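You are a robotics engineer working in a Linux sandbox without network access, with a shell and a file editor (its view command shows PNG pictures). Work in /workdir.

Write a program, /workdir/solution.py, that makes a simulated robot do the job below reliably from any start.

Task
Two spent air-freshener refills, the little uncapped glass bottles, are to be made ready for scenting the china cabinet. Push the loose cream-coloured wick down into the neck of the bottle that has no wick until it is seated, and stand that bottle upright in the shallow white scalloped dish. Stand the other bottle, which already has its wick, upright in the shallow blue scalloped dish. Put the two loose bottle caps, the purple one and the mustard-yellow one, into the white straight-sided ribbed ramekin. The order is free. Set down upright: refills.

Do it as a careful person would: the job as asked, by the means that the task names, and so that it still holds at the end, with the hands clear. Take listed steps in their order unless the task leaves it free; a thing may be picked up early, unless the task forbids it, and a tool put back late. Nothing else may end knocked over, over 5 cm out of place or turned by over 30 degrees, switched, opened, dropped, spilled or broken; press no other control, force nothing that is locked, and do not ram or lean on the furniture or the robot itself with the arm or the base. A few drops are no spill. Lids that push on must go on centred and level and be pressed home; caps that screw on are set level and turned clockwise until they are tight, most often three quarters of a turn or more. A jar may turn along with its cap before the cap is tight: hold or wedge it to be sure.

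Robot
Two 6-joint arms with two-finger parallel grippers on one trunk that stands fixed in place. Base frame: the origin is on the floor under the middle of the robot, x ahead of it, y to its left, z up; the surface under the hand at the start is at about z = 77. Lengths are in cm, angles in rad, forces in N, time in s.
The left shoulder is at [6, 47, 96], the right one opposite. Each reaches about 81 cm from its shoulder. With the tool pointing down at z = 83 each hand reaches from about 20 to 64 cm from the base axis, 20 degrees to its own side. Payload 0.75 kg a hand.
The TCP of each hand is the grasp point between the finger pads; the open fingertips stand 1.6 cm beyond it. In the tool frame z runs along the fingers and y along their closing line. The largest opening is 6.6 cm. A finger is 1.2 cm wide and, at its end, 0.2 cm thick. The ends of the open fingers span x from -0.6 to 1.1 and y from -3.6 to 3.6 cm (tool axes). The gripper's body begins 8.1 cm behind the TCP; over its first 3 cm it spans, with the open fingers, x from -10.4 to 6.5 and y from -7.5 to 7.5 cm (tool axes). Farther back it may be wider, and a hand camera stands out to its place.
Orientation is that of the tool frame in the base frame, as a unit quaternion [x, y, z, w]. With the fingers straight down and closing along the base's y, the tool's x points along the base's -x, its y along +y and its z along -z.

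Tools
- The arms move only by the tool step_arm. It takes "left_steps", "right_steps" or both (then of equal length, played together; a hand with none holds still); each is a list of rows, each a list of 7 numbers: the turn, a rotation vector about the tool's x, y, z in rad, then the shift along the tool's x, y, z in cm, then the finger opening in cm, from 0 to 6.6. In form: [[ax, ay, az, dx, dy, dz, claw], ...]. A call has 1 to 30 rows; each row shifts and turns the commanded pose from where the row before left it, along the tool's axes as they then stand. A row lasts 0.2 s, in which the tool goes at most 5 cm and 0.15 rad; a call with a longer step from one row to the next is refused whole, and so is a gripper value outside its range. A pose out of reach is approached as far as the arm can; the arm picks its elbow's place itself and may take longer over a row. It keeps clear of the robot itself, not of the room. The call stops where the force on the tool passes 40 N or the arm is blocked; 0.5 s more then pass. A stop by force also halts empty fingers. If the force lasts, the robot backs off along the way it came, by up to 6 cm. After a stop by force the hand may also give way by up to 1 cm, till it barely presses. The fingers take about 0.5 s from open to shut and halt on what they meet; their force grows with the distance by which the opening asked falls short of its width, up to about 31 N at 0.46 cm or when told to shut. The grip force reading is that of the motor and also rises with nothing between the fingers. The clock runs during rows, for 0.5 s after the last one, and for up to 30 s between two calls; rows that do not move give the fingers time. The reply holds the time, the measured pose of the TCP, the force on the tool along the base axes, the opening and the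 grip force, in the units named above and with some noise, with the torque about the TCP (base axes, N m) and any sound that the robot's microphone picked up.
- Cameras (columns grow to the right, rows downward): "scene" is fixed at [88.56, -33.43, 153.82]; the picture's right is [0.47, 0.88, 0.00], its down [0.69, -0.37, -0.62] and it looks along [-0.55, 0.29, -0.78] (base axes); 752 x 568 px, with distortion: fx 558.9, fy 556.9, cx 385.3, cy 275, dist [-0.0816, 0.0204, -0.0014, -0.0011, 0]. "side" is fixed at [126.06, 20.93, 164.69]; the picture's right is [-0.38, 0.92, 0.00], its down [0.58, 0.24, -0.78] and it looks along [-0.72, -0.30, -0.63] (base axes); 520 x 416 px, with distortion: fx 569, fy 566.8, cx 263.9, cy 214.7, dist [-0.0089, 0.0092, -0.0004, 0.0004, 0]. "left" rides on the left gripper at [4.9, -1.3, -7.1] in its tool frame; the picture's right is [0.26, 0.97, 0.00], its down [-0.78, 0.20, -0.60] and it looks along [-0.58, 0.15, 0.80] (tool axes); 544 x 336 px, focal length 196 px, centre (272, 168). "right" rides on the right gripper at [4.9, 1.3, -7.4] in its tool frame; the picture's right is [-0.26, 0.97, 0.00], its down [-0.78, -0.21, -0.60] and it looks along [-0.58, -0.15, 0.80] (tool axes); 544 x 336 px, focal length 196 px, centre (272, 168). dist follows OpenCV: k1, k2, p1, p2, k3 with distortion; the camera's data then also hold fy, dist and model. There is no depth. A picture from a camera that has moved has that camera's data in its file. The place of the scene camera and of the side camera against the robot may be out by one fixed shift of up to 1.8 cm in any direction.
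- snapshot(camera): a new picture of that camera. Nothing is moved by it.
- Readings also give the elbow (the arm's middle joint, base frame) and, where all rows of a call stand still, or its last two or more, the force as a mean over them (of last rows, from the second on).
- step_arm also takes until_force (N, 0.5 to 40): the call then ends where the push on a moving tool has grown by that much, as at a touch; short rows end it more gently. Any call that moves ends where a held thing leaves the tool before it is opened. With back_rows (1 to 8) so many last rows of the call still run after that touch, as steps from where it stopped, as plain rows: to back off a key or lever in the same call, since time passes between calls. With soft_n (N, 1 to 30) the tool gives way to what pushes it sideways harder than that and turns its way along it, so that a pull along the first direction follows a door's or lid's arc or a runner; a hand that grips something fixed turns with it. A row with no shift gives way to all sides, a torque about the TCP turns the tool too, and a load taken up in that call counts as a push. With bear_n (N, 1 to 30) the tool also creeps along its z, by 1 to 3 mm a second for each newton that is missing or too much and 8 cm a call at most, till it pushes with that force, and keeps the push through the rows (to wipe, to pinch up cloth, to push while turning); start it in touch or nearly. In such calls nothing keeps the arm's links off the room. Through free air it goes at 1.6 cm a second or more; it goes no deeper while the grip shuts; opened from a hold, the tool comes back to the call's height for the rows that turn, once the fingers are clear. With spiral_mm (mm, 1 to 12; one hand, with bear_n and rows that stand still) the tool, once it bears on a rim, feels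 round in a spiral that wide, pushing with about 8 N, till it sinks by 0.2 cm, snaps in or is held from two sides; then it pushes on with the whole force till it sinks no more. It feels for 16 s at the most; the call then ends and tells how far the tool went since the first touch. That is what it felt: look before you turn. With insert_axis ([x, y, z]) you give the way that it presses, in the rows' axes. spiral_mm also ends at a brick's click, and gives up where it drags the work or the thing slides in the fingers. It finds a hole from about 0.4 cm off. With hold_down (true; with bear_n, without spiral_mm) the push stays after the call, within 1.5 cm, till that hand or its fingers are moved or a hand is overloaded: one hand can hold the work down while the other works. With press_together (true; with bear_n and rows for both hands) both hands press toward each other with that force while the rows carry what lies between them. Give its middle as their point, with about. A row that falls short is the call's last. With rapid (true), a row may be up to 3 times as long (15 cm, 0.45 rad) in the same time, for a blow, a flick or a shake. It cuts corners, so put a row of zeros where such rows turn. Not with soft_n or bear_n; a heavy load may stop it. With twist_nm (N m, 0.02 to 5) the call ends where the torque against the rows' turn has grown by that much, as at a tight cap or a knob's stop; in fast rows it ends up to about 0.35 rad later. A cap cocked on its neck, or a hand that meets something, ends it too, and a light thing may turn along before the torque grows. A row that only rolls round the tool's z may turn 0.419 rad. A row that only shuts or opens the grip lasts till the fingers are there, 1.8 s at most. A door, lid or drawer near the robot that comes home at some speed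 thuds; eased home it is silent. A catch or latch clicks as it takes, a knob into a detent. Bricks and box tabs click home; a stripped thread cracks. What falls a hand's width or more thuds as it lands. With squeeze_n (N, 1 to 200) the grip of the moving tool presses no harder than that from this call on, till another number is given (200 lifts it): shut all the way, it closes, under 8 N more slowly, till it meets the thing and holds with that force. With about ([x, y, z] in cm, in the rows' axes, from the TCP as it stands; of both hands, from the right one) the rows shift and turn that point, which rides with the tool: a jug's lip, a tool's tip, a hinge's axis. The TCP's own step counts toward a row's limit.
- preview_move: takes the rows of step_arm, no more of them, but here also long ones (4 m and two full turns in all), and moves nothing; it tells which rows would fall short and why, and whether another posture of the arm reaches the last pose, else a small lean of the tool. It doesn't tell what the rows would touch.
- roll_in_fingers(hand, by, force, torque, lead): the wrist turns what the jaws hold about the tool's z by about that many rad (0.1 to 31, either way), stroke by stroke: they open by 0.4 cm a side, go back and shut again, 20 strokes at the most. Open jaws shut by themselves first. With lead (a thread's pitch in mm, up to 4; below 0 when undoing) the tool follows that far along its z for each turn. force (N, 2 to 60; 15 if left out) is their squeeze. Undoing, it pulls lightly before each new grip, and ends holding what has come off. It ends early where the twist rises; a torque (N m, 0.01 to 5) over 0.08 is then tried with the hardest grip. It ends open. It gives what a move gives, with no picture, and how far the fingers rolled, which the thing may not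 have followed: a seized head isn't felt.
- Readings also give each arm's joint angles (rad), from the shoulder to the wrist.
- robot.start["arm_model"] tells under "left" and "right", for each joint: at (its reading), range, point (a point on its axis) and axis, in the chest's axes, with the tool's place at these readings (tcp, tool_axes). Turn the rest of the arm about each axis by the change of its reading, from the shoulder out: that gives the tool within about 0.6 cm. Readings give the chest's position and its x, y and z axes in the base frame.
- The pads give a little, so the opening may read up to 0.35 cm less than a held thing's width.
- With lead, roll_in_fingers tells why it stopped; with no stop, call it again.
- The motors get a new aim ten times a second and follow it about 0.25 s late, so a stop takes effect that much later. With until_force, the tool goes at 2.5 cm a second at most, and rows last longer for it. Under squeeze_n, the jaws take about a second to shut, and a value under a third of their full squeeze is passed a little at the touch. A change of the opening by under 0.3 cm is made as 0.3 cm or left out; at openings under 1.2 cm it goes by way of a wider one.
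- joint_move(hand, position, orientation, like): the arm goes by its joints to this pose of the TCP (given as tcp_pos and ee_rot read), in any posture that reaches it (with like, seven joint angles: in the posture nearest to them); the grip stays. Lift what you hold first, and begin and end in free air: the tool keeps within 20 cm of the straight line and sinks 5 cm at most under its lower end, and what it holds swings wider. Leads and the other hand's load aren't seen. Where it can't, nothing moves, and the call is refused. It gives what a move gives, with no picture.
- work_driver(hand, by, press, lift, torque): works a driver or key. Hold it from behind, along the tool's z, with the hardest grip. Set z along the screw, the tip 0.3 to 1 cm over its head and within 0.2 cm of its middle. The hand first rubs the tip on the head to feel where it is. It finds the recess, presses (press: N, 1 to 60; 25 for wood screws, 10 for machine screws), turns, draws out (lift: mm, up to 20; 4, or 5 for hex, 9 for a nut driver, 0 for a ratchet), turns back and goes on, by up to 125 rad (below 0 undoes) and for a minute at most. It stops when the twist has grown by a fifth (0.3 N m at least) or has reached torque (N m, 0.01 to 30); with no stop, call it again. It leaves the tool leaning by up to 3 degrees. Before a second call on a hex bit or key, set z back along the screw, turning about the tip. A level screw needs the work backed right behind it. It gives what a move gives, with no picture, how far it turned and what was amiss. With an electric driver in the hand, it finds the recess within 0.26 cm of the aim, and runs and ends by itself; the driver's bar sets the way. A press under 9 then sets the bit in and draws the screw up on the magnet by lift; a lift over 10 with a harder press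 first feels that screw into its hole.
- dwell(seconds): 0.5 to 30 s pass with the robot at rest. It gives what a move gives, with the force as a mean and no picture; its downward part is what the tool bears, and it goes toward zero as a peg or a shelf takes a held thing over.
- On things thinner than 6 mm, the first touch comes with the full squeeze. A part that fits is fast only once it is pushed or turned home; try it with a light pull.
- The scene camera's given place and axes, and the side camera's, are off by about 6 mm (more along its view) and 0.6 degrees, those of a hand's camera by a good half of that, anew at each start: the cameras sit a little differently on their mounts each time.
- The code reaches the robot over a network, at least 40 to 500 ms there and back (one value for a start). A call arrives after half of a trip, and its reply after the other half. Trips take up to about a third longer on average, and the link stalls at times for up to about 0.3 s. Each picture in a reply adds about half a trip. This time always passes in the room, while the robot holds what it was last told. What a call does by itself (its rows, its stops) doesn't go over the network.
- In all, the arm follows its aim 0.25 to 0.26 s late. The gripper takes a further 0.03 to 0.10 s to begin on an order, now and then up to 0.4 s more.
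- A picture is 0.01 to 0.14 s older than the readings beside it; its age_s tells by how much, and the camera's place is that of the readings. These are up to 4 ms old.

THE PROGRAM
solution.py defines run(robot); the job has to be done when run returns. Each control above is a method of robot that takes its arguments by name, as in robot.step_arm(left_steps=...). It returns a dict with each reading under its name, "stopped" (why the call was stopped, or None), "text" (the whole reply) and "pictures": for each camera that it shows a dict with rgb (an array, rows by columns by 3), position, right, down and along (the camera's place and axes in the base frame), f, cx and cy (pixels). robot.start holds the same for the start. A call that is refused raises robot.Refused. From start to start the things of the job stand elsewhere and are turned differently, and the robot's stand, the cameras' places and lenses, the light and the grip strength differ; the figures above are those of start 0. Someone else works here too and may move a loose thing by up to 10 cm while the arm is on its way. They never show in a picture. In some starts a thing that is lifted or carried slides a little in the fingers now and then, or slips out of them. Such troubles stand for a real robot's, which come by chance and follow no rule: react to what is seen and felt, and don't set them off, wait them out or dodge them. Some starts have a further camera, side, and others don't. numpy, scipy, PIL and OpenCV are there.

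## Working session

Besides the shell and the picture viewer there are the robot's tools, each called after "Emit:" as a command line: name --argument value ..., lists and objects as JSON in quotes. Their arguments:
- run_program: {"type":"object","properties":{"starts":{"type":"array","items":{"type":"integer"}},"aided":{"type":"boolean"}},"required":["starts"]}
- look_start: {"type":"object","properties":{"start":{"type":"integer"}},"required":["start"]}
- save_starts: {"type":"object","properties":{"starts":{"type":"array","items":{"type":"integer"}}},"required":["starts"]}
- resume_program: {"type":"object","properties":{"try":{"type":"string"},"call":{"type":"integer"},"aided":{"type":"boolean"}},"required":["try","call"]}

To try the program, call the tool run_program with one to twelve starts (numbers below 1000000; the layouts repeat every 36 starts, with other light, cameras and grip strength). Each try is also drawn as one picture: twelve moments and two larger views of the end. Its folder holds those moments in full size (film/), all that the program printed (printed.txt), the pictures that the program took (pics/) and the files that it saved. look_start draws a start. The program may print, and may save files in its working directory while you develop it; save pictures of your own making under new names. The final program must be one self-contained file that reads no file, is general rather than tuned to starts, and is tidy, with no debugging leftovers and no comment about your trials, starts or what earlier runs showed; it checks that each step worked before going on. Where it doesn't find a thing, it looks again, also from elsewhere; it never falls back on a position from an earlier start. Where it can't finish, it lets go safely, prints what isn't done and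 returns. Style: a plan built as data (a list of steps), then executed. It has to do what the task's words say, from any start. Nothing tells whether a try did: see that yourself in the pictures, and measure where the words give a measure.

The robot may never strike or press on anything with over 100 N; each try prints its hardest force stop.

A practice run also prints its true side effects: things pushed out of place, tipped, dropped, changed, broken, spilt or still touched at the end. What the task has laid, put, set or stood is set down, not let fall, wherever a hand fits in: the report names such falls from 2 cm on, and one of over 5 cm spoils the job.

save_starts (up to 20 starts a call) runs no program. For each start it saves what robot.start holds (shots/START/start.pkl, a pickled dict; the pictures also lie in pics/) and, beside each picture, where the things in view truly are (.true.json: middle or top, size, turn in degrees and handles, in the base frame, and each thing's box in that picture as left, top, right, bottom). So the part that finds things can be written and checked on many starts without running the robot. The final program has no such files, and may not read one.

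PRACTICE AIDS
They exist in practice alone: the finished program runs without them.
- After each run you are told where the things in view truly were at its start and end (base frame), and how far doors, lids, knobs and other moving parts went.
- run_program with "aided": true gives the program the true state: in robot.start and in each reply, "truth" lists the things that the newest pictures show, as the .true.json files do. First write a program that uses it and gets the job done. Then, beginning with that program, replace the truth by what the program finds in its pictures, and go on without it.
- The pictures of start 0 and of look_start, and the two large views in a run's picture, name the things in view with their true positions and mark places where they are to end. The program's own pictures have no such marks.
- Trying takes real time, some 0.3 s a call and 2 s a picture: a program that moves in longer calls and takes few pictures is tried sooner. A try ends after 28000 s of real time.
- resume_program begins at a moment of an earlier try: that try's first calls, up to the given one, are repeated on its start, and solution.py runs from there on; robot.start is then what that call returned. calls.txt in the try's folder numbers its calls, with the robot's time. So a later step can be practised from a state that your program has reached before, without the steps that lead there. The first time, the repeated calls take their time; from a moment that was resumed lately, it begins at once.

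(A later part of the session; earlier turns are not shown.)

```bash
cd /workdir/dev; wc -l p1_vision.py p2_arm.py p3_plan.py p4_job.py; cat p1_vision.py
```

```text
  613 p1_vision.py
  321 p2_arm.py
   91 p3_plan.py
  758 p4_job.py
 1783 total
"""Ready two air-freshener refills for the china cabinet and tidy their caps away.

Lengths are in cm and angles in rad, in the robot's base frame unless a name says otherwise.
"""
from copy import copy
from dataclasses import dataclass, field, replace
from itertools import product
from typing import Callable

import cv2
import numpy as np
from scipy.optimize import least_squares
from scipy.spatial.transform import Rotation

X, Y, Z = np.eye(3)
TABLE = 77.0
WHOLE_TABLE = np.array([50.5, -13.0, TABLE]), np.array([35.5, 41.0])
WICK_LENGTH, WICK_PALE, WICK_RADIUS, WICK_PROUD = 8.0, 6.8, 0.35, 2.4
COLLAR_RADIUS, HOLE_RADIUS, PLUG_RADIUS, PLUG_HEIGHT = 1.1, 0.4, 0.72, 5.5
OPEN = 6.6
WICK_GRASP, WICK_TILT = 4.0, np.radians(60)


class Trouble(Exception):
    """A step did not go as intended."""


def unit(v):
    return v / np.maximum(np.linalg.norm(v, axis=-1, keepdims=True), 1e-9)


def dot(a, b):
    return np.sum(a * b, axis=-1, keepdims=True)


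def flat(v):
    return v * [1, 1, 0]


def span(v):
    return np.linalg.norm(flat(v), axis=-1)


def heading(angle):
    return np.stack([np.cos(angle), np.sin(angle), np.zeros_like(angle)], -1)


def circle(count):
    return heading(np.arange(count) * 2 * np.pi / count)


def bearing(v):
    return float(np.arctan2(v[1], v[0]))


def turn(axis, angle):
    return cv2.Rodrigues(np.asarray(axis, float) * angle)[0]


def turn_vector(matrix):
    return Rotation.from_matrix(matrix).as_rotvec()


def ticks(first, last, count):
    return np.linspace(first, last, count)[:, None]


def grid(centre, reach, step):
    """Points on the table that are within this reach of a centre along x and along y."""
    low, high = centre[:2] - reach, centre[:2] + reach
    x, y = np.meshgrid(np.arange(low[0], high[0], step), np.arange(low[1], high[1], step))
    return np.stack([x.ravel(), y.ravel(), np.full(x.size, TABLE)], 1)


def disc(radius, step):
    """Level offsets that fill a circle."""
    offsets = flat(grid(0 * Z, radius, step))
    return offsets[span(offsets) < radius]


# ---------------------------------------------------------------- the things

COLLAR_SPOTS = disc(0.95, 0.04)

# What shows of a bottle: its walls seen edge-on (height, radius, slope), and its rims (height, radius, points).
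GLASS_WALLS = [(0.6, 2.05, 0), (1.3, 2.05, 0), (2.0, 2.05, 0), (2.7, 2.05, 0), (3.4, 2.0, -0.15), (4.0, 1.78, -0.55),
               (4.5, 1.38, -1.0), (5.5, 1.05, 0), (5.4, PLUG_RADIUS, 0), (5.75, PLUG_RADIUS, 0)]
GLASS_RIMS = [(0.1, 1.9, 10), (6.05, COLLAR_RADIUS, 14)]
WICK_WALLS = [(height, WICK_RADIUS, 0) for height in (3.2, 4.0, 4.7, 6.6, 7.0, 7.4, 7.8, 8.2)]
WICK_RIMS = [(6.1 + WICK_PROUD, WICK_RADIUS, 6)]
FALLEN_SLOPES = (-0.31, 0.0, 0.18)


@dataclass(frozen=True)
class Kind:
    """A round thing: its size, how it looks, and its body as rings (inner and outer radius, bottom, top)."""
    radius: float
    height: float
    colour: str
    outline: str
    rings: tuple
    floor: float = 0.0

    def sink(self, axis):
        """How far the lowest point is below the middle of the foot, for each direction of the axis."""
        return np.max([outer * span(axis) - end * axis[..., 2] for _, outer, *ends in self.rings for end in ends], axis=0)


DISH = ((0, 5.4, 0, 0.4), (3.9, 5.4, 0, 2.1))
KINDS = {
    "white dish": Kind(5.5, 2.0, "white", "rim", DISH, floor=0.4),
    "blue dish": Kind(5.5, 2.0, "blue", "rim", DISH, floor=0.4),
    "ramekin": Kind(4.6, 4.65, "grey", "rim", ((0, 4.5, 0, 0.8), (3.9, 4.5, 0, 4.6)), floor=0.8),
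    "purple cap": Kind(1.25, 4.0, "purple", "can", ((0, 1.25, 0, 4.0),)),
    "yellow cap": Kind(1.25, 4.0, "yellow", "can", ((0, 1.25, 0, 4.0),)),
    "bottle": Kind(2.05, 6.1, "white", "collar", ((0, 2.05, 0, 3.1), (0, 1.7, 0, 4.2), (0, COLLAR_RADIUS, 0, 6.1))),
    "wick": Kind(WICK_RADIUS, WICK_LENGTH, "cream", "rod", ((0, WICK_RADIUS, 0, WICK_LENGTH),)),
}


@dataclass
class Thing:
    """A thing as seen: the middle of its foot, and the direction from there to its top."""
    kind: str
    foot: np.ndarray
    axis: np.ndarray
    score: float = 0.0
    proud: float = 0.0

    @property
    def upright(self):
        return self.axis[2] > 0.9

    @property
    def level(self):
        """The height of what it rests on."""
        return self.foot[2] - KINDS[self.kind].sink(self.axis)

    def set_on(self, level):
        return replace(self, foot=self.foot + Z * (level - self.level))

    def at(self, height):
        return self.foot + self.axis * height

    @property
    def top(self):
        return self.at(KINDS[self.kind].height)

    @property
    def middle(self):
        return self.at(KINDS[self.kind].height / 2)

    @property
    def rings(self):
        kind = KINDS[self.kind]
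        return kind.rings + (((0, COLLAR_RADIUS, 0, kind.height + self.proud),) if self.proud else ())

    def distance(self, points):
        """How far the nearest of these points is from the thing's body."""
        along = (points - self.foot) @ self.axis
        out = np.linalg.norm(points - self.foot - along[..., None] * self.axis, axis=-1)
        nearest = np.inf
        for inner, outer, bottom, top in self.rings:
            sideways = np.maximum(out - outer, inner - out if inner else -np.inf)
            lengthwise = np.maximum(along - top, bottom - along)
            gap = np.hypot(np.maximum(sideways, 0), np.maximum(lengthwise, 0))
            nearest = min(nearest, (gap + np.minimum(np.maximum(sideways, lengthwise), 0)).min())
        return nearest


# ---------------------------------------------------------------- pictures

def ramp(value, low, high):
    return np.clip((value - low) / (high - low), 0, 1)


def chroma(rgb):
    """Brightness, red against green, and a violet-to-yellow measure on which the wood reads zero."""
    red, green, blue = np.moveaxis(np.log(rgb + 4), -1, 0)
    return rgb[..., 1:].mean(-1), red - green, blue - green + 0.55 * (red - green)


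def likeness(colour, rgb):
    """How well white-balanced pixels suit a colour, from 0 to 1."""
    light, warm, violet = chroma(rgb)
    cool = violet - 1.55 * warm
    if colour == "purple":
        return ramp(violet, 0.14, 0.26) * ramp(warm, -0.08, 0.0)
    if colour == "yellow":
        return ramp(-violet, 0.1, 0.24) * ramp(warm, 0.08, 0.16)
    if colour == "blue":
        return ramp(cool, 0.08, 0.16) * ramp(light, 70, 110) * ramp(cool + warm, 0.0, 0.04)
    if colour == "cream":
        return ramp(light, 60, 90) * ramp(warm, 0.24, 0.16) * np.maximum(ramp(cool, -0.02, -0.08), ramp(light, 200, 230))
    if colour == "wood":
        return ramp(warm, 0.0, 0.06) * ramp(violet, -0.2, -0.12) * ramp(violet, 0.26, 0.14)
    neutral = ramp(cool, 0.15, 0.08) * ramp(warm, 0.15, 0.09) * ramp(violet, -0.17, -0.11)
    return neutral * (ramp(light, 70, 100) if colour == "white" else ramp(light, 35, 60))


def contrast(colour, inside, outside):
    """How clearly a thing of this colour ends between two pixels; about 1 at a plain edge."""
    light_in, warm_in, violet_in = chroma(inside)
    light_out, warm_out, violet_out = chroma(outside)
    if colour == "purple":
        return (violet_in - violet_out) / 0.25
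    if colour == "yellow":
        return (violet_out - violet_in) / 0.2
    lighter = (light_in - light_out) / (light_in + light_out + 20) / 0.22
    if colour == "grey":
        return lighter + (np.hypot(warm_out, violet_out) - np.hypot(warm_in, violet_in)) / 0.3
    return lighter + (warm_out - warm_in) / 0.5 if colour == "blue" else lighter


class View:
    """A picture together with the place it was taken from."""

    def __init__(self, picture):
        self.rgb = np.asarray(picture["rgb"], np.float32)
        self.smooth, self.grains = self.rgb, {}
        self.hidden = np.zeros(self.rgb.shape[:2], np.uint8)
        self.position = np.array(picture["position"], float)
        self.axes = Rotation.from_matrix(
            np.array([picture[name] for name in ("right", "down", "along")], float).T).as_matrix()
        self.focal = float(picture["f"])
        self.centre = np.array([picture["cx"], picture["cy"]], float) - 0.5

    def balance(self, gains):
        self.smooth = cv2.GaussianBlur(self.rgb * gains.astype(np.float32), (0, 0), 0.7)

    def grain(self, blur):
        """The direction of the edges all over the picture, as a doubled angle, faded where they are faint."""
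        if blur not in self.grains:
            image = np.log(cv2.GaussianBlur(self.rgb, (0, 0), 0.8) + 15)
            doubled = (((cv2.Sobel(image, -1, 1, 0) + 1j * cv2.Sobel(image, -1, 0, 1)) / 8) ** 2).mean(-1)
            doubled = doubled / (np.sqrt(abs(doubled)) + 0.02) ** 2
            self.grains[blur] = cv2.GaussianBlur(np.dstack([doubled.real, doubled.imag]).astype(np.float32), (0, 0), blur)
        return self.grains[blur]

    def project(self, points):
        local = (points - self.position) @ self.axes
        return np.clip(local[..., :2] / np.maximum(local[..., 2:], 1e-3), -9, 9) * self.focal + self.centre

    def pixel_size(self, points):
        return np.linalg.norm(points - self.position, axis=-1, keepdims=True) / self.focal

    def sample(self, points, image=None):
        """The colours at these points, or another image's values, and which of the points the picture shows."""
        image, (rows, columns) = self.smooth if image is None else image, self.hidden.shape
        u, v = np.moveaxis(self.project(points), -1, 0)
        seen = (u > 0) & (v > 0) & (u < columns - 1) & (v < rows - 1)
        u, v = np.where(seen, u, 0), np.where(seen, v, 0)
        i, j = v.astype(int), u.astype(int)
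        a, b = (v - i)[..., None].astype(np.float32), (u - j)[..., None].astype(np.float32)
        rgb = ((image[i, j] * (1 - b) + image[i, j + 1] * b) * (1 - a)
               + (image[i + 1, j] * (1 - b) + image[i + 1, j + 1] * b) * a)
        return rgb, seen & (self.hidden[i, j] == 0)

    def hide(self, points, margin=3):
        """Mark the convex body with these corners as blocking the view."""
        points = points[(points - self.position) @ self.axes[:, 2] > 0.3]
        if len(points) > 2:
            hull = cv2.convexHull(self.project(points).astype(np.int32))
            cv2.fillConvexPoly(self.hidden, hull, 1)
            cv2.polylines(self.hidden, [hull], True, 1, 2 * margin)

    def through(self, edge):
        """The same view, with all hidden that does not show through the opening with this edge."""
        view = copy(self)
        view.hidden = np.zeros_like(self.hidden)
        view.hide(edge, margin=1)
        view.hidden = (1 - view.hidden) | self.hidden
        return view


# ---------------------------------------------------------------- finding things in pictures

def seen_mean(values, seen):
    return (values * seen).sum(-1) / np.maximum(seen.sum(-1), 1)


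def over_views(views, measure):
    """The mean of a measure over the pictures, each weighed by how much of the thing it shows."""
    total = weight = 0.0
    for view in views:
        value, seen = measure(view)
        shown = ramp(seen.mean(-1), 0.15, 0.45)
        total, weight = total + shown * value, weight + shown
    return total / np.maximum(weight, 1 if len(views) < 4 else 2)


def colour_share(views, colour, points):
    def measure(view):
        rgb, seen = view.sample(points)
        return seen_mean(likeness(colour, rgb), seen), seen
    return over_views(views, measure)


def stands_out(views, colour, spots, around):
    """How clearly these spots differ from what is around them."""
    def measure(view):
        rgb, seen = view.sample(spots[:, None] + np.vstack([0 * Z, around]))
        return np.tanh(contrast(colour, rgb[:, :1], rgb[:, 1:])).mean(1), seen & seen.all(1, keepdims=True)
    return over_views(views, measure)


def sketch(view, kind, foot, axis):
    """For each pose: points on the outline, the way out of the thing there, and points on its body."""
    foot, axis = foot[:, None], axis[:, None]
    top = foot + axis * kind.height
    sight = view.position - foot - axis * dot(view.position - foot, axis) + 1e-6 * X
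    near = unit(sight)
    side = np.cross(axis, near)

    def spokes(angles):
        return near * np.cos(angles) + side * np.sin(angles)

    def rim(centre, radius, out, sign=1):
        return centre + radius * out, np.cross(axis, out), sign * out

    if kind.outline in ("rim", "collar"):
        radius = kind.radius if kind.outline == "rim" else COLLAR_RADIUS
        out = spokes(ticks(0, 2 * np.pi, 25)[1:])
        parts, body = [rim(top, radius, out)], top + 0.7 * radius * out[:, ::2]
        if kind.outline == "collar":
            parts.append(rim(top, HOLE_RADIUS, out[:, ::2], -1))
    else:
        can = kind.outline == "can"
        graze = np.arccos(np.minimum(kind.radius / dot(sight, near), 1))
        spine = foot + axis * kind.height * (ticks(0.1, 0.9, 5) if can else ticks(0.04, 0.66, 9))
        parts = [np.broadcast_arrays(spine + kind.radius * out, axis, out) for out in (spokes(graze), spokes(-graze))]
        body = np.concatenate([spine + share * kind.radius * side for share in ((-0.6, 0, 0.6) if can else (0,))], 1)
        if can:
            for centre, face in ((foot, -axis), (top, axis)):
                middle = np.pi * (dot(view.position - centre, face) > 0)
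                parts.append(rim(centre, kind.radius, spokes(middle + abs(middle - graze) * ticks(-0.9, 0.9, 9))))
        else:
            parts.append(np.broadcast_arrays(foot + kind.radius * side * ticks(-0.5, 0.5, 6), side, -axis))
    points, along, away = (np.concatenate(part, 1) for part in zip(*parts))
    outward = unit(np.cross(along, points - view.position))
    return points, outward * np.sign(dot(outward, away)), body


def support(views, name, foot, axis, slack=0.0, firm=1.0):
    """How well the pictures bear out a thing in each of these poses, from 0 to 1."""
    kind = KINDS[name]
    thinnest = HOLE_RADIUS if kind.outline == "collar" else kind.radius

    def measure(view):
        points, outward, body = sketch(view, kind, foot, axis)
        reach = np.maximum(1.2 * view.pixel_size(points), max(slack, 0.05 * thinnest))
        inside, seen_in = view.sample(points - outward * np.minimum(reach, 0.7 * thinnest))
        outside, seen_out = view.sample(points + outward * reach)
        edges = seen_mean(np.tanh(firm * contrast(kind.colour, inside, outside)), seen_in & seen_out)
        rgb, seen = view.sample(body)
        return np.maximum(edges, 0) * np.sqrt(ramp(seen_mean(likeness(kind.colour, rgb), seen), 0.1, 0.6)), seen_in & seen_out
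    return over_views(views, measure)


def refine(views, thing, height_doubt=0.0):
    """Shift a thing, and turn it if it lies, until its outline sits best in the pictures."""
    if thing.kind == "bottle" and not thing.upright:
        starts = np.array([(*thing.at(PLUG_HEIGHT)[:2], bearing(thing.axis), slope) for slope in FALLEN_SLOPES])
        return replace(best_first(fallen_bottles(views, start[None], thing.level, 1)[0] for start in starts)[0], proud=thing.proud)
    anchor = 0.0 if thing.upright else 0.35 * KINDS[thing.kind].height
    centre, yaw, rise = thing.at(anchor), bearing(thing.axis), 0.0
    ray = unit((thing.top if thing.upright else centre) - views[-1].position)
    ways = (0.0, -1.0, 1.0)
    moves = np.array(list(product(ways, ways, ways if height_doubt else (0,), (0,) if thing.upright else ways)))
    for step in np.repeat([0.3, 0.15, 0.08, 0.04, 0.02, 0.01], 3):
        shift = step * (flat(moves[:, :3]) + 2 * moves[:, 2:3] * ray)
        yaws = yaw + step * moves[:, 3] / max(anchor, 1)
        axes = np.tile(thing.axis, (len(moves), 1)) if thing.upright else heading(yaws)
        scores = support(views, thing.kind, centre + shift - anchor * axes, axes, step, firm=0.4)
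        if height_doubt:
            scores = scores - 0.004 * ((rise + shift[:, 2]) / height_doubt) ** 2
        best = scores.argmax()
        centre, yaw, rise, axis = centre + shift[best], yaws[best], rise + shift[best, 2], axes[best]
    foot = centre - anchor * axis
    return replace(thing, foot=foot, axis=axis, score=float(support(views, thing.kind, foot[None], axis[None], firm=1.5)[0]))


def in_batches(function, *arrays):
    return np.concatenate([np.zeros(0)] + [function(*(array[i:i + 5000] for array in arrays))
                                           for i in range(0, len(arrays[0]), 5000)])


def search(views, name, centre, reach, level, lying=False, most=4):
    """The likeliest places for a thing of this kind so far from a point and on this level, best first."""
    if name == "bottle" and lying:
        return search_fallen(views, centre, reach + 3, level, most)
    kind = KINDS[name]
    step = 0.6 if kind.radius > 5 else 0.3

    def coloured(points):
        return in_batches(lambda part: colour_share(views, kind.colour, part), points)

    spots = grid(centre, reach, step) + Z * (level - TABLE + (kind.radius if lying else 0))
    probes = (Z[None] * 0 if lying else Z[None] * kind.height / 2 if kind.outline == "can"
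              else Z * kind.height + circle(3) * (0.65 * kind.radius if kind.outline == "rim" else 0.75))
    spots = spots[coloured(spots[:, None] + probes) > 0.3]
    if lying:
        axes, anchor = (circle(36), 0.35) if kind.outline == "rod" else (circle(24)[:12], 0.5)
        around = circle(6) * (kind.radius + 0.6)
        spots = spots[in_batches(lambda part: stands_out(views, kind.colour, part, around), spots) > 0.3]
        spots, axes = np.repeat(spots, len(axes), 0), np.tile(axes, (len(spots), 1))
        feet = spots - axes * kind.height * anchor
        keep = coloured(feet[:, None] + axes[:, None] * kind.height * ticks(0.1, 0.6, 2)) > 0.45
        feet, axes = feet[keep], axes[keep]
    else:
        feet, axes = spots, np.tile(Z, (len(spots), 1))
    scores = in_batches(lambda foot, axis: support(views, name, foot, axis, step), feet, axes)
    middles, found = feet + axes * kind.height / 2, []
    while len(found) < most and len(scores) and scores.max() > 0.25:
        best = scores.argmax()
        guesses = [Thing(name, feet[best], axes[best])]
        if kind.outline == "rod":
            guesses.append(Thing(name, guesses[0].at(WICK_PALE), -axes[best]))
        found.append(best_first(refine(views, guess, 0.4 * (len(views) > 3)) for guess in guesses)[0])
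        scores[span(middles - middles[best]) < max(kind.radius * 1.5, kind.height / 2 if lying else 0)] = 0
    if name == "bottle":
        weight = 2 if len(views) > 3 else 1
        found = [replace(thing, score=thing.score + weight * (glass_support(views, thing.foot[None], Z[None], False)[0] - 0.14))
                 for thing in found]
    return best_first(replace(thing, score=thing.score - 0.6 * ramp(abs(thing.level - level), 0.5, 1.5)) for thing in found)


def best_first(things):
    return sorted(things, key=lambda thing: -thing.score)


def glass_lines(view, foot, axis, wicked):
    """For each pose of a bottle: points on the lines that show of it, and the way the lines run there."""
    foot, axis = foot[:, None], axis[:, None]
    lengthwise = dot(view.position - foot, axis)
    sight = view.position - foot - axis * lengthwise + 1e-6 * X
    near = unit(sight)
    side, parts = np.cross(axis, near), []
    height, radius, slope = np.transpose(GLASS_WALLS + WICK_WALLS * wicked)[..., None]
    graze = np.arccos(np.clip((radius + slope * (lengthwise - height)) / dot(sight, near), -1, 1))
    for angle in (graze, -graze):
        out = near * np.cos(angle) + side * np.sin(angle)
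        parts.append((foot + axis * height + radius * out, axis + slope * out))
    for height, radius, count in GLASS_RIMS + WICK_RIMS * wicked:
        angle = (ticks(0, count - 1, count) + 0.5) * 2 * np.pi / count
        out = near * np.cos(angle) + side * np.sin(angle)
        parts.append((foot + axis * height + radius * out, np.cross(axis, out)))
    return (np.concatenate(part, 1) for part in zip(*parts))


def glass_support(views, foot, axis, wicked, slack=0.0):
    """How well the edges in the pictures run along the lines of a bottle, for each of these poses."""
    def measure(view):
        points, along = glass_lines(view, foot, axis, wicked)
        blur = max(0.6, round(slack / view.pixel_size(points.mean((0, 1)))[0]) / 2)
        grain, seen = view.sample(points, view.grain(blur))
        u, v = np.moveaxis(unit(view.project(points + 0.01 * along) - view.project(points)), -1, 0)
        return np.where(seen, (v * v - u * u) * grain[..., 0] - 2 * u * v * grain[..., 1], 0.1).mean(-1), seen
    return over_views(views, measure)


def climb(score, start, scales):
    """The best score near a start, and where it is reached. The score is told the size of the steps."""
    moves = np.array(list(product((0, -1, 1), repeat=len(start)))) * scales
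    for step in np.repeat((0.2, 0.1, 0.05), 4):
        scores = score(start + step * moves, step)
        start = start + step * moves[scores.argmax()]
    return float(scores.max()), start


def summits(score, starts, scales, apart, count):
    """Climb from the best of many starts that are so far apart along each of their numbers."""
    scores, found = in_batches(lambda part: score(part, 0.25), starts), []
    for _ in range(min(count, len(starts))):
        best = starts[scores.argmax()]
        found.append(climb(score, best, scales))
        scores[np.linalg.norm((starts - best) / apart, axis=1) < 1] = -np.inf
    return sorted(found, key=lambda summit: -summit[0])


def fallen_poses(x, level):
    """Bottles that lie on this level, each given by the x and y of its plug, its bearing and its slope."""
    axis = heading(x[:, 2]) * np.cos(x[:, 3:]) + Z * np.sin(x[:, 3:])
    return np.c_[x[:, :2] - PLUG_HEIGHT * axis[:, :2], level + KINDS["bottle"].sink(axis)], axis


def fallen_bottles(views, starts, level, most):
    """The lying bottles that fit the pictures best, sought from these poses. Their pale plugs show the most clearly."""
    def score(x, slack):
        def plug(view):
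            spine = foot[:, None] + axis[:, None] * (PLUG_HEIGHT + np.tile(ticks(-0.3, 0.3, 3), (2, 1)))
            out = unit(np.cross(axis[:, None], spine - view.position)) * np.sign(ticks(-1, 1, 6))
            reach = np.maximum(1.2 * view.pixel_size(spine), slack)
            inside, seen_in = view.sample(spine + out * np.maximum(PLUG_RADIUS - reach, 0.2))
            outside, seen_out = view.sample(spine + out * (PLUG_RADIUS + reach))
            return seen_mean(np.tanh(contrast("cream", inside, outside)), seen_in & seen_out), seen_in & seen_out

        foot, axis = fallen_poses(x, level)
        return 0.8 * glass_support(views, foot, axis, False, slack) + 0.4 * glass_support(views, foot, axis, True, slack) \
            + 0.3 * abs(over_views(views, plug)) - 0.2 * abs(x[:, 3:] - FALLEN_SLOPES).min(1)

    return [Thing("bottle", *(part[0] for part in fallen_poses(x[None], level)), score)
            for score, x in summits(score, starts, np.array([1, 1, 0.4, 0.3]), np.array([2, 2, 9, 9]), most)]


def search_fallen(views, centre, reach, level, most):
    """The likeliest lying bottles with their plugs so far from a point, best first."""
    starts = np.array([(*spot[:2], 0, slope) for spot in grid(centre, reach, 0.5) for slope in FALLEN_SLOPES])
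    foot, axis = fallen_poses(starts, level)
    pale = in_batches(lambda plug: abs(stands_out(views, "cream", plug, 1.7 * circle(6))) * colour_share(views, "cream", plug[:, None]),
                      foot + PLUG_HEIGHT * axis)
    starts = starts[np.argsort(-pale)[:400], None] + np.arange(24)[:, None] * [0, 0, np.pi / 12, 0]
    return fallen_bottles(views, starts.reshape(-1, 4), level, most)


def slid_bottle(view, bottle):
    """The held bottle, in tool axes, if the picture clearly shows it slid or turned between the fingers; else None."""
    tcp, axes = view.hand

    def poses(x):
        lean = np.arctan2(-bottle.axis[0], -bottle.axis[2]) + x[:, 3]
        axis = -np.stack([np.sin(lean), x[:, 4], np.cos(lean)], 1)
        return bottle.at(4.5) + x[:, :3] - 4.5 * axis, axis

    def score(x, slack):
        foot, axis = poses(x)
        fit = glass_support([view], tcp + foot @ axes.T, axis @ axes.T, bool(bottle.proud), slack)
        return fit - 3 * x[:, 4] ** 2 - 0.05 * x[:, 1] ** 2

    scales = np.array([1, 1, 1, 0.4, 0.1])
    starts = product(np.arange(-2.4, 2.5, 0.3), (-0.25, 0, 0.25), np.arange(-1.5, 3.1, 0.3), np.arange(-0.75, 0.8, 0.15), (0,))
    best, x = summits(score, np.array(list(starts)), scales, 0.8 * scales, 4)[0]
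    if best < climb(score, np.zeros(5), scales)[0] + 0.09:
        return None
    foot, axis = poses(x[None] * [1, 0, 1, 1, 0])
    return replace(bottle, foot=foot[0], axis=axis[0])


def wick_shadow(views, bottle):
    """How much darker the far side of the collar looks than its flanks: a wick in the neck hides it."""
    def measure(view):
        sight = unit(bottle.top - view.position)
        far = unit(flat(sight))
        side, radii = np.cross(Z, far), np.linspace(0.62, 0.85, 3)[:, None]
        rgb, seen = view.sample(bottle.top + np.vstack([radii * far, radii * side, -radii * side]))
        light = chroma(rgb)[0]
        return 1 - light[:3].mean() / max(light[3:].mean(), 1), seen & seen.all() & (0.4 < -sight[2] < 0.95)
    return float(over_views(views, measure))


def cap_in_ramekin(views, name, ramekin):
    """The cap as seen through the ramekin's mouth, or None."""
    mouth = ramekin.top + disc(3.6, 0.3)
    if colour_share(views, KINDS[name].colour, mouth) < 0.04:
        return None
    views = [view.through(ramekin.top + 4.1 * circle(16)) for view in views]
    floor = ramekin.at(KINDS["ramekin"].floor)
    for lying in (False, True):
        for cap in search(views, name, floor, 3, floor[2], lying, most=1):
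            if span(cap.middle - floor) < 3.3 and cap.score > 0.35:
                return cap
    shares = colour_share(views, KINDS[name].colour, mouth[:, None])
    return Thing(name, flat(np.average(mouth, axis=0, weights=shares ** 3)) + Z * floor[2], Z)


def wick_slide(views, wick):
    """How far the held wick, given in tool axes, has slid toward its top by the evidence of these pictures."""
    tcp, axes = views[0].hand
    sight = wick.foot - axes.T @ (views[0].position - tcp)
    side, gap = unit(np.cross(wick.axis, sight)), 1.5 * np.linalg.norm(sight) / views[0].focal

    def differs(inside, outside):
        total = 0.0
        for view in views:
            first, second = (chroma(view.sample(view.hand[0] + points @ view.hand[1].T)[0]) for points in (inside, outside))
            total += np.tanh(np.hypot((first[0] - second[0]) / (first[0] + second[0] + 20), first[2] - second[2]) / 0.25)
        return total / len(views)

    def flanks(spine):
        return [differs(spine + out * (WICK_RADIUS - gap), spine + out * (WICK_RADIUS + gap)) for out in (side, -side)]

    slides, offsets, stretch = np.arange(-2.6, 2.6, 0.02), np.arange(-0.3, 0.31, 0.01), ticks(0.4, 3.0, 14)
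    spines = wick.foot + wick.axis * stretch + side * offsets[:, None, None] * (1 - stretch / WICK_GRASP)
    foot = wick.foot + side * offsets[np.sum(flanks(spines), axis=(0, 2)).argmax()] - wick.axis * 0.15
    tips = (foot + wick.axis * slides[:, None])[:, None]
    within, beyond = (np.minimum(*flanks(tips + way * ticks(0.2, 0.7, 5))).mean(1) for way in (wick.axis, -wick.axis))
    across = tips + side * ticks(-0.15, 0.15, 3)
    ends = differs(across + wick.axis * gap, across - wick.axis * gap).mean(1)
    return slides[(ends + within - beyond - 0.15 * np.minimum(abs(slides), 1)).argmax()]


def tip_on_collar(view, bottle, bare):
    """Where the tip of the upright wick meets the collar, from the middle of the hole.

    The picture is matched with that of the bare collar, overlaid with the wick and its faint mirror image.
    """
    rgb = view.sample(bottle.top + COLLAR_SPOTS)[0]
    eye = flat(view.position - bottle.top)
    rays = unit(COLLAR_SPOTS - eye)

    def misfit(tip):
        beyond, aside = dot(COLLAR_SPOTS - tip, rays), np.cross(rays, tip - eye)[:, 2:]
        stripe = ramp(abs(aside), WICK_RADIUS + 0.06, WICK_RADIUS - 0.1)
        wick = stripe * ramp(beyond + np.sqrt(np.maximum((WICK_RADIUS - 0.02) ** 2 - aside ** 2, 0)), -0.15, 0.15)
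        parts = [(1 - wick) * bare, (stripe - wick) * bare, wick * aside * np.ones(3)] + [wick * tint for tint in np.eye(3)]
        parts = np.reshape(parts, (len(parts), -1)).T
        shares = np.linalg.lstsq(parts.T @ parts + np.diag([0, 0.3 * np.sum(parts[:, 1] ** 2), 0, 0, 0, 0]), parts.T @ rgb.ravel(), rcond=None)[0]
        return np.sum((parts @ shares - rgb.ravel()) ** 2)

    tip = min(disc(1.25, 0.1), key=misfit)
    tip = min(tip + disc(0.12, 0.015), key=misfit)
    behind = -1.35 * unit(eye)
    return tip if misfit(tip) < 0.7 * misfit(behind) else behind
```

```bash
cd /workdir/dev; cat p2_arm.py p3_plan.py
```

```text
# ---------------------------------------------------------------- the arms

def finger(sign, opening):
    """The corners of one finger in tool axes."""
    sections = ((1.6, 0.6, 0.2), (-4.5, 2.7, 2.6), (-7.5, 1.5, 2.6))
    return np.array([[side * half, sign * (opening / 2 + out), z]
                     for z, half, thick in sections for side in (1, -1) for out in (0, thick)])


class Arm:
    """One arm, steered by its true joint angles: turret, shoulder, elbow, forearm, wrist pitch, wrist roll.

    The readings are off by fixed offsets, which calibration finds. The soft joints trail their
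    command by an amount that depends on the way they last turned, and the command allows for that.
    """

    LOWEST = np.array([-2.9, -1.7, 0.5, -2.9, -1.7, -2.9])
    HIGHEST = np.array([2.9, 1.15, 2.95, 2.9, 2.05, 2.9])
    STRAIGHT_WRIST = 0.22

    def __init__(self, robot, side):
        self.robot, self.side, self.reading = robot, side, robot.start
        model = robot.start["arm_model"][side]
        shoulder, elbow, wrist = np.array(model["point"])[[1, 3, 5]]
        self.shoulder = shoulder + Z * robot.start["chest position"][2]
        self.upper, self.fore, self.hand = (np.linalg.norm(link) for link in
                                            (elbow - shoulder, wrist - elbow, model["tcp"] - wrist))
        link = elbow - shoulder
        self.crook = np.arctan2(np.cross(model["axis"][1], Z) @ link, link[2]) - model["at"][1]
        self.sign = 1 if side == "right" else -1
        self.signs = np.array([self.sign, 1, 1, self.sign, 1, self.sign])
        self.offsets, self.mount, self.calibrated = np.zeros(6), np.zeros(6), False
        self.displaced, self.gains, self.claw, self.held = np.zeros(3), np.ones(3), OPEN, None
        self.sounds = ""
        self.resync()

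    def resync(self):
        """Take the place where the arm stands as the one it was told."""
        self.command, self.goal = self.read_joints, self.joints
        self.told, self.rising = self.pose(self.command), np.ones(6, bool)

    @property
    def read_joints(self):
        return np.delete(self.reading[f"{self.side}_joint angles"], 2) * self.signs

    @property
    def joints(self):
        return self.read_joints + self.offsets

    @property
    def tcp(self):
        read = self.displaced + self.reading[f"{self.side}_tcp_pos"]
        return read + self.pose(self.joints)[0] - self.pose(self.read_joints)[0]

    @property
    def axes(self):
        return self.pose(self.joints)[1]

    @property
    def opening(self):
        return self.reading[f"{self.side}_opening"]

    @property
    def force(self):
        return np.array(self.reading[f"{self.side}_ft_force"])

    def pose(self, q):
        turret = turn(Z, q[0])
        forearm = turret @ turn(Y, q[1] + q[2])
        axes = forearm @ turn(Z, q[3]) @ turn(Y, q[4]) @ turn(Z, q[5])
        upper_arm = turret @ turn(Y, q[1] + self.crook)
        return self.shoulder + self.upper * upper_arm[:, 2] + self.fore * forearm[:, 2] + self.hand * axes[:, 2], axes

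    def reach_wrist(self, wrist):
        """The first three joints for this place of the wrist, or for the nearest that it can take."""
        wrist = wrist - self.shoulder
        cosine = (wrist @ wrist - self.upper ** 2 - self.fore ** 2) / (2 * self.upper * self.fore)
        bend = np.clip(np.arccos(np.clip(cosine, -1, 1)), self.LOWEST[2] - self.crook, self.HIGHEST[2] - self.crook)
        lean = np.arctan2(span(wrist), wrist[2]) - np.arctan2(self.fore * np.sin(bend),
                                                              self.upper + self.fore * np.cos(bend))
        return np.array([bearing(wrist), lean - self.crook, bend + self.crook])

    def solve(self, tcp, axes, near=None):
        """The joint angles for a pose, or None if out of reach; the wrist is bent as in near, or else mostly down."""
        q = self.reach_wrist(tcp - self.hand * axes[:, 2])
        rest = (turn(Z, q[0]) @ turn(Y, q[1] + q[2])).T @ axes
        forearm = bearing(rest[:, 2])
        wanted = forearm * (abs(forearm) < 2.3) if near is None else near[3]
        forearm = wanted + (forearm - wanted + np.pi / 2) % np.pi - np.pi / 2
        rest = turn(Z, -forearm) @ rest
        pitch = np.arctan2(rest[0, 2], rest[2, 2])
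        q = np.r_[q, forearm, pitch, bearing((turn(Y, -pitch) @ rest)[:, 0])]
        return q if np.all(q > self.LOWEST + 1e-6) and np.all(q < self.HIGHEST - 1e-6) else None

    def shifted(self, q, shift):
        """The posture that has the hand so far from where it is in q, or as near to that as it can."""
        tcp, axes = self.pose(q)
        exact = self.solve(tcp + shift, axes, q)
        return self.keep_wrist(q, tcp + shift) if exact is None or abs(exact[3] - q[3]) > 0.8 else exact

    def at_height(self, q, height):
        return self.shifted(q, Z * (height - self.pose(q)[0][2]))

    def keep_wrist(self, q, tcp):
        """The posture that takes the TCP to this place, or near it, with the hand pitched and rolled as in q."""
        q, pitch = q.copy(), q[[1, 2, 4]].sum()
        for _ in range(8):
            q[:3] = self.reach_wrist(tcp - self.hand * self.pose(q)[1][:, 2])
            q[4] = np.clip(pitch - q[1] - q[2], self.LOWEST[4], self.HIGHEST[4])
        return q

    def gap(self, first, second):
        return np.linalg.norm(self.pose(first)[0] - self.pose(second)[0])

    def line(self, start, end, step=2.5, bow=0.0):
        """The postures along a line, straight or bowed sideways. The hand turns evenly unless the wrist forbids it."""
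        (here, old), (there, new) = self.pose(start), self.pose(end)
        length = np.linalg.norm(there - here) + abs(bow)
        count = int(np.ceil(max(length / step, np.linalg.norm(end - start) / 0.1) - 1e-3))
        rough, exact = [], []
        for share in np.arange(1, count) / count:
            tcp = here + (there - here) * share + bow * np.sin(np.pi * share) * unit(np.cross(Z, there - here))
            rough.append(self.keep_wrist(start + (end - start) * share, tcp))
            exact.append(self.solve(tcp, turn(turn_vector(new @ old.T), share) @ old, rough[-1]))
        smooth = all(q is not None and q[4] * np.sign(start[4]) > 0.27 for q in exact) \
            and abs(np.diff([start, *exact, end], axis=0)).max() < 0.3
        return (exact if smooth else rough) + [end] * (count > 0)

    def lag(self, q):
        """By how much each joint trails its command, given the way it last turned."""
        tcp, axes = self.pose(q)
        radius = (span(tcp - self.shoulder) + span(tcp - self.hand * axes[:, 2] - self.shoulder)) / 2
        beyond_elbow = radius - self.upper * np.sin(q[1] + self.crook)
        return np.where(self.rising, [-2.6, max(0.27 * radius - 7.4, 2), -2.5, -3, -3, -3],
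                        [2.6, 0.88 * radius, 0.46 * beyond_elbow, 3, 6.5, 3]) / 1000

    def command_for(self, q):
        change = q - self.goal
        self.rising = np.where(abs(change) > 5e-4, change > 0, self.rising)
        self.goal = q
        return q - self.offsets - self.lag(q)

    def rows_to(self, command):
        """The rows that lead on to a command. Each makes up for the rounding of the one before."""
        (here, old), (there, new) = self.told, self.pose(command)
        rotation, shift = turn_vector(old.T @ new).round(3), (old.T @ (there - here)).round(2)
        if np.linalg.norm(rotation) > 0.145 or np.linalg.norm(shift) > 4.8:
            return self.rows_to((self.command + command) / 2) + self.rows_to(command)
        self.command, self.told = command, (here + old @ shift, old @ turn(rotation, 1.0))
        return [[*rotation.tolist(), *shift.tolist(), float(self.claw)]]

    def hear(self, reply):
        self.reading, self.sounds = reply, self.sounds + str(reply.get("heard") or "")

    def order(self, control, **arguments):
        try:
            self.hear(control(**arguments))
            fault = self.reading["stopped"] or "out of reach" in self.reading["text"] and "out of reach"
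        except self.robot.Refused as refusal:
            fault = refusal
        if fault:
            self.resync()
            raise Trouble(f"the {self.side} arm was stopped: {fault}")

    def send(self, rows, **options):
        for first in range(0, len(rows), 30):
            self.order(self.robot.step_arm, **{f"{self.side}_steps": rows[first:first + 30]}, **options)

    def hop(self, command):
        tcp, axes = self.pose(command)
        self.order(self.robot.joint_move, hand=self.side, position=(tcp - self.displaced).tolist(),
                   orientation=Rotation.from_matrix(axes).as_quat().tolist(),
                   like=np.insert(command * self.signs, 2, 0).tolist())
        self.command, self.told = command, (tcp, axes)

    def follow(self, path):
        """Go along a path. Rows cannot lead through a straight wrist, so the arm goes by its joints there."""
        commands = [self.command_for(q) for q in path]
        rows, previous = [], self.command
        for index, command in enumerate(commands):
            if min(abs(command[4]), abs(previous[4])) > self.STRAIGHT_WRIST and command[4] * previous[4] > 0 \
                    and abs(previous[4] - self.command[4]) < 1e-9:
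                rows += self.rows_to(command)
            elif index == len(commands) - 1 or abs(command[4]) > self.STRAIGHT_WRIST \
                    or self.gap(command, self.command) > 5:
                self.send(rows)
                rows = []
                self.hop(command)
            previous = command
        self.send(rows)

    def go(self, q, step=2.5):
        self.follow(self.line(self.goal, q, step))

    def rise(self, height, step=0.5):
        self.go(self.shifted(self.goal, Z * height), step)

    def creep(self, q, pace=0.15):
        """Go to a posture close by, slowly enough not to overshoot."""
        command = self.command_for(q)
        stages = np.linspace(self.command, command, int(self.gap(command, self.command) / pace) + 2)[1:]
        self.send([row for stage in stages for row in self.rows_to(stage)])

    def lower(self, end, step, give=0.0, expected=np.inf):
        """Go down to a posture step by step. Tells whether something held the hand up on the way.

        Sticking joints hold it up a little too, so above the height where a touch is expected it takes more to count.
        """
        self.rising = np.where(abs(end - self.goal) > 2e-3, end > self.goal, self.rising)
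        shortfalls = []
        for q in np.linspace(self.goal, end, int(self.gap(self.goal, end) / step) + 2)[1:]:
            self.creep(q, 0.12 + 0.1 * step)
            usual = np.clip(np.median(shortfalls[-8:]), -0.15, 0.4) if shortfalls else 0.3
            shortfalls.append(self.tcp[2] - self.pose(q)[0][2])
            if shortfalls[-1] > usual + max(give, 0.22 + 0.3 * step, 0.9 * (self.tcp[2] > expected + 0.9)):
                return True
        return False

    def rest(self, seconds=0.5):
        self.hear(self.robot.dwell(seconds=seconds))
        if self.reading["stopped"]:
            self.resync()

    def grip(self, opening, **options):
        self.claw = opening
        self.send(self.rows_to(self.command) * 2, **options)

    def snap(self):
        """A picture of the hand's camera, taken at rest, with the fingers marked as hiding the view."""
        self.rest()
        picture = self.robot.snapshot(camera=self.side)["pictures"][self.side]
        view = View(picture)
        tcp, axes = self.pose(self.read_joints)
        view.joints = self.read_joints
        view.on_hand = axes.T @ (view.position + self.displaced - tcp), axes.T @ view.axes
        self.place(view)
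        tcp, axes = self.pose(self.joints)
        for sign in (1, -1):
            view.hide(tcp + finger(sign, self.opening) @ axes.T, margin=6)
        return view

    def camera_pose(self, view, offsets, mount):
        tcp, axes = self.pose(view.joints + offsets)
        return tcp + axes @ (view.on_hand[0] + mount[:3]), axes @ turn(mount[3:], 1.0) @ view.on_hand[1]

    def place(self, view):
        view.position, view.axes = self.camera_pose(view, self.offsets, self.mount)
        view.hand = self.pose(view.joints + self.offsets)
        view.balance(self.gains)

    def calibrate(self, views):
        """Find the joint offsets and the camera's seat under which the pictures agree with each other."""
        marks = [landmarks(view) for view in views]
        pairs = [(i, j, *same_landmarks(marks[i], marks[j])) for i in range(len(views)) for j in range(i)]
        pairs = [pair for pair in pairs if len(pair[2]) >= 6]
        if sum(len(pair[2]) for pair in pairs) < 100:
            raise Trouble(f"the {self.side} camera shows too little to calibrate the arm")
        doubt = np.r_[np.radians([0.5, 0.5, 0.5, 4, 4, 4]), [0.3] * 3, np.radians([0.35] * 3)]

        def misfit(x, pixels):
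            poses = [self.camera_pose(view, x[:6], x[6:]) for view in views]
            errors = []
            for i, j, rays_i, rays_j in pairs:
                a, b, base = rays_i @ poses[i][1].T, rays_j @ poses[j][1].T, poses[i][0] - poses[j][0]
                normal_a, normal_b = np.cross(base, a), np.cross(base, b)
                errors.append(dot(normal_a, b) / np.sqrt(dot(normal_a, normal_a) + dot(normal_b, normal_b)))
            errors = np.concatenate(errors).ravel() * views[0].focal / pixels
            return np.r_[np.sign(errors) * np.sqrt(np.log1p(errors ** 2)), x / doubt]

        x = np.zeros(12)
        for pixels in (8, 3, 1, 0.5):
            x = least_squares(misfit, x, x_scale=doubt, args=(pixels,)).x
        self.goal = self.goal + x[:6] - self.offsets
        self.offsets, self.mount, self.gains, self.calibrated = x[:6], x[6:], white_gains(views), True
        for view in views:
            self.place(view)

    def displace(self, shift, views):
        """Take the whole arm to stand so far from where it was thought to."""
        self.shoulder, self.displaced = self.shoulder + shift, self.displaced + shift
        self.told = self.told[0] + shift, self.told[1]
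        for view in views:
            self.place(view)


def white_gains(views):
    """The colour gains that make the brightest things in these pictures white."""
    pixels = np.vstack([view.rgb[view.hidden == 0][::7] for view in views])
    pixels = pixels[pixels.max(1) < 250]
    bright = pixels[pixels.mean(1) >= np.percentile(pixels.mean(1), 85)]
    return np.median(bright[:, 1:2] / np.maximum(bright, 1), axis=0)


def landmarks(view):
    """Distinctive spots of a picture: their rays in the camera's axes, and their descriptors."""
    grey = (255 * np.sqrt(view.rgb.mean(-1) / 255)).astype(np.uint8)
    spots, looks = cv2.SIFT_create(contrastThreshold=0.02, enable_precise_upscale=True).detectAndCompute(grey, 1 - view.hidden)
    if len(spots) < 2:
        return np.zeros((2, 3)), np.zeros((2, 128))
    pixels = np.array([spot.pt for spot in spots])
    rays = unit(np.c_[(pixels - view.centre) / view.focal, np.ones(len(pixels))])
    return rays, np.sqrt(looks / looks.sum(1, keepdims=True))


def same_landmarks(first, second):
    """The rays to the spots that two pictures share, leaving out those that ride with the camera."""
    alike = first[1] @ second[1].T
    partner = alike.argmax(1)
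    gaps = np.sqrt(np.maximum(2 - 2 * np.sort(alike, 1)[:, -2:], 0))
    keep = (gaps[:, 1] < 0.78 * gaps[:, 0]) & (alike.argmax(0)[partner] == np.arange(len(alike)))
    keep &= np.linalg.norm(first[0] - second[0][partner], axis=1) > 0.02
    return first[0][keep], second[0][partner[keep]]


def hand_axes(down, facing, tilt):
    """Tool axes that lean from one direction toward another, with the camera on the trailing side."""
    z = down * np.cos(tilt) + facing * np.sin(tilt)
    x = down * np.sin(tilt) - facing * np.cos(tilt)
    return np.stack([x, np.cross(z, x), z], 1)


# ---------------------------------------------------------------- room for the hand

def lattice(low, high, step=2.0):
    edges = [np.linspace(a, b, int(np.ceil((b - a) / step)) + 1) for a, b in zip(low, high)]
    return np.stack(np.meshgrid(*edges), -1).reshape(-1, 3)


NO_LOAD = np.zeros((0, 3))
GRIPPER_BODY = np.vstack([lattice((-2, -7.5, -12), (2, 7.5, -7)), lattice((-11, -2.4, -14), (-6.5, 2.4, -8)),
                          lattice((4, -2.4, -11), (6.5, 2.4, -6.6)), lattice((-4, -4, -20), (4, 4, -12), 4.0)])


def finger_points(opening):
    shares = np.linspace(0, 1, 7)[:, None, None]
    points = []
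    for sign in (1, -1):
        tip, knuckle, root = finger(sign, opening).reshape(3, 4, 3)
        for corners in (tip + shares * (knuckle - tip), knuckle + shares[2::2] * (root - knuckle)):
            points += [corners.reshape(-1, 3), ((corners[:, :2] + corners[:, 2:]) / 2).reshape(-1, 3)]
    return np.vstack(points)


def room_from_robot(points):
    """How far these points keep from the robot's own plate and from the feet of its arms."""
    plate = np.maximum(points[..., 0] - 17.5, points[..., 2] - 83)
    feet = np.maximum(span(abs(points) - [6, 47, 0]) - 14, points[..., 2] - 90)
    return min(plate.min(), feet.min())


def clearance(poses, opening, things, load=NO_LOAD):
    """The least room that the gripper and its load have in any of these poses."""
    hand = np.vstack([GRIPPER_BODY, finger_points(opening), load])
    points = np.array([tcp + hand @ axes.T for tcp, axes in poses])
    room = min(points[:, :len(GRIPPER_BODY), 2].min() - TABLE - 0.5, room_from_robot(points))
    points = points[points[..., 2] < TABLE + 13]
    return min([room] + [thing.distance(points) for thing in things if len(points)])


def strain(q):
    """How awkward a posture is for fine work: a straight, twisted or upturned wrist, or a straight or folded elbow."""
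    wrist = 20 * ramp(abs(q[4]), 0.33, 0.25) + ramp(abs(q[4]), 0.9, 0.3) ** 2 + 2 * max(q[4] < 0, ramp(abs(q[3]), 1.8, 2.3))
    return wrist + 4 * ramp(q[2], 1.05, 0.5) ** 2 + ramp(q[2], 2.7, 2.95)


@dataclass(order=True)
class Stance:
    """A posture for taking or leaving a thing, rated by how awkward and how cramped it is."""
    cost: float = np.inf
    q: np.ndarray = field(default=None, compare=False)


def rate(arm, tcp, axes, opening, things, load, rise):
    q = arm.solve(tcp, axes)
    above = None if q is None else arm.solve(tcp + Z * rise, axes, q)
    if above is None or q[4] * above[4] < 0:
        return Stance()
    room = clearance([(tcp + Z * height, axes) for height in (0, rise / 3)], opening, things, load)
    return Stance(max(strain(q), strain(above)) + 2 * max(0.0, 1.4 - room) ** 2 + 10 * (room < 0.2), q)


def best_stance(arm, point, in_hand, tilt, opening, things, load=NO_LOAD, rise=6.0, dislike=lambda facing: 0.0):
    """The best way to face a point with the tool so tilted, and a given point of the hand on it."""
    best = Stance()
    things = [thing for thing in things if span(thing.foot - point) < 22]
    for swing in sorted(np.arange(-1.5, 1.51, 0.15), key=abs):
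        if 0.5 * swing ** 2 < best.cost:
            facing = heading(bearing(point - arm.shoulder) + swing)
            axes = hand_axes(-Z, facing, tilt)
            stance = rate(arm, point - axes @ in_hand, axes, opening, things, load, rise)
            best = min(best, replace(stance, cost=stance.cost + 0.5 * swing ** 2 + dislike(facing)))
    return best


def route(arm, end, things, load, level):
    """A path to a posture that keeps to this height or more: straight if it can, else round or over things."""
    def lifted(q, height):
        return arm.at_height(q, height) if height > arm.pose(q)[0][2] else q

    best, most_room = None, -np.inf
    for extra, aside in ((0, 0), (0, 6), (0, -6), (0, 12), (0, -12), (3, 0), (6, 0), (9, 0), (13, 0)):
        first, last = lifted(arm.goal, level + extra), lifted(end, level + extra)
        across = arm.line(first, last, 2.0, aside)
        poses = [arm.pose(q) for q in [first] + across]
        room = min(clearance(poses, max(arm.opening, 1.0), things, load), *(tcp[2] - level + 2 for tcp, _ in poses))
        if room > most_room:
            best, most_room = arm.line(arm.goal, first, 1.5) + across + arm.line(last, end, 1.5), room
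        if room > 1.2:
            break
    return best
```

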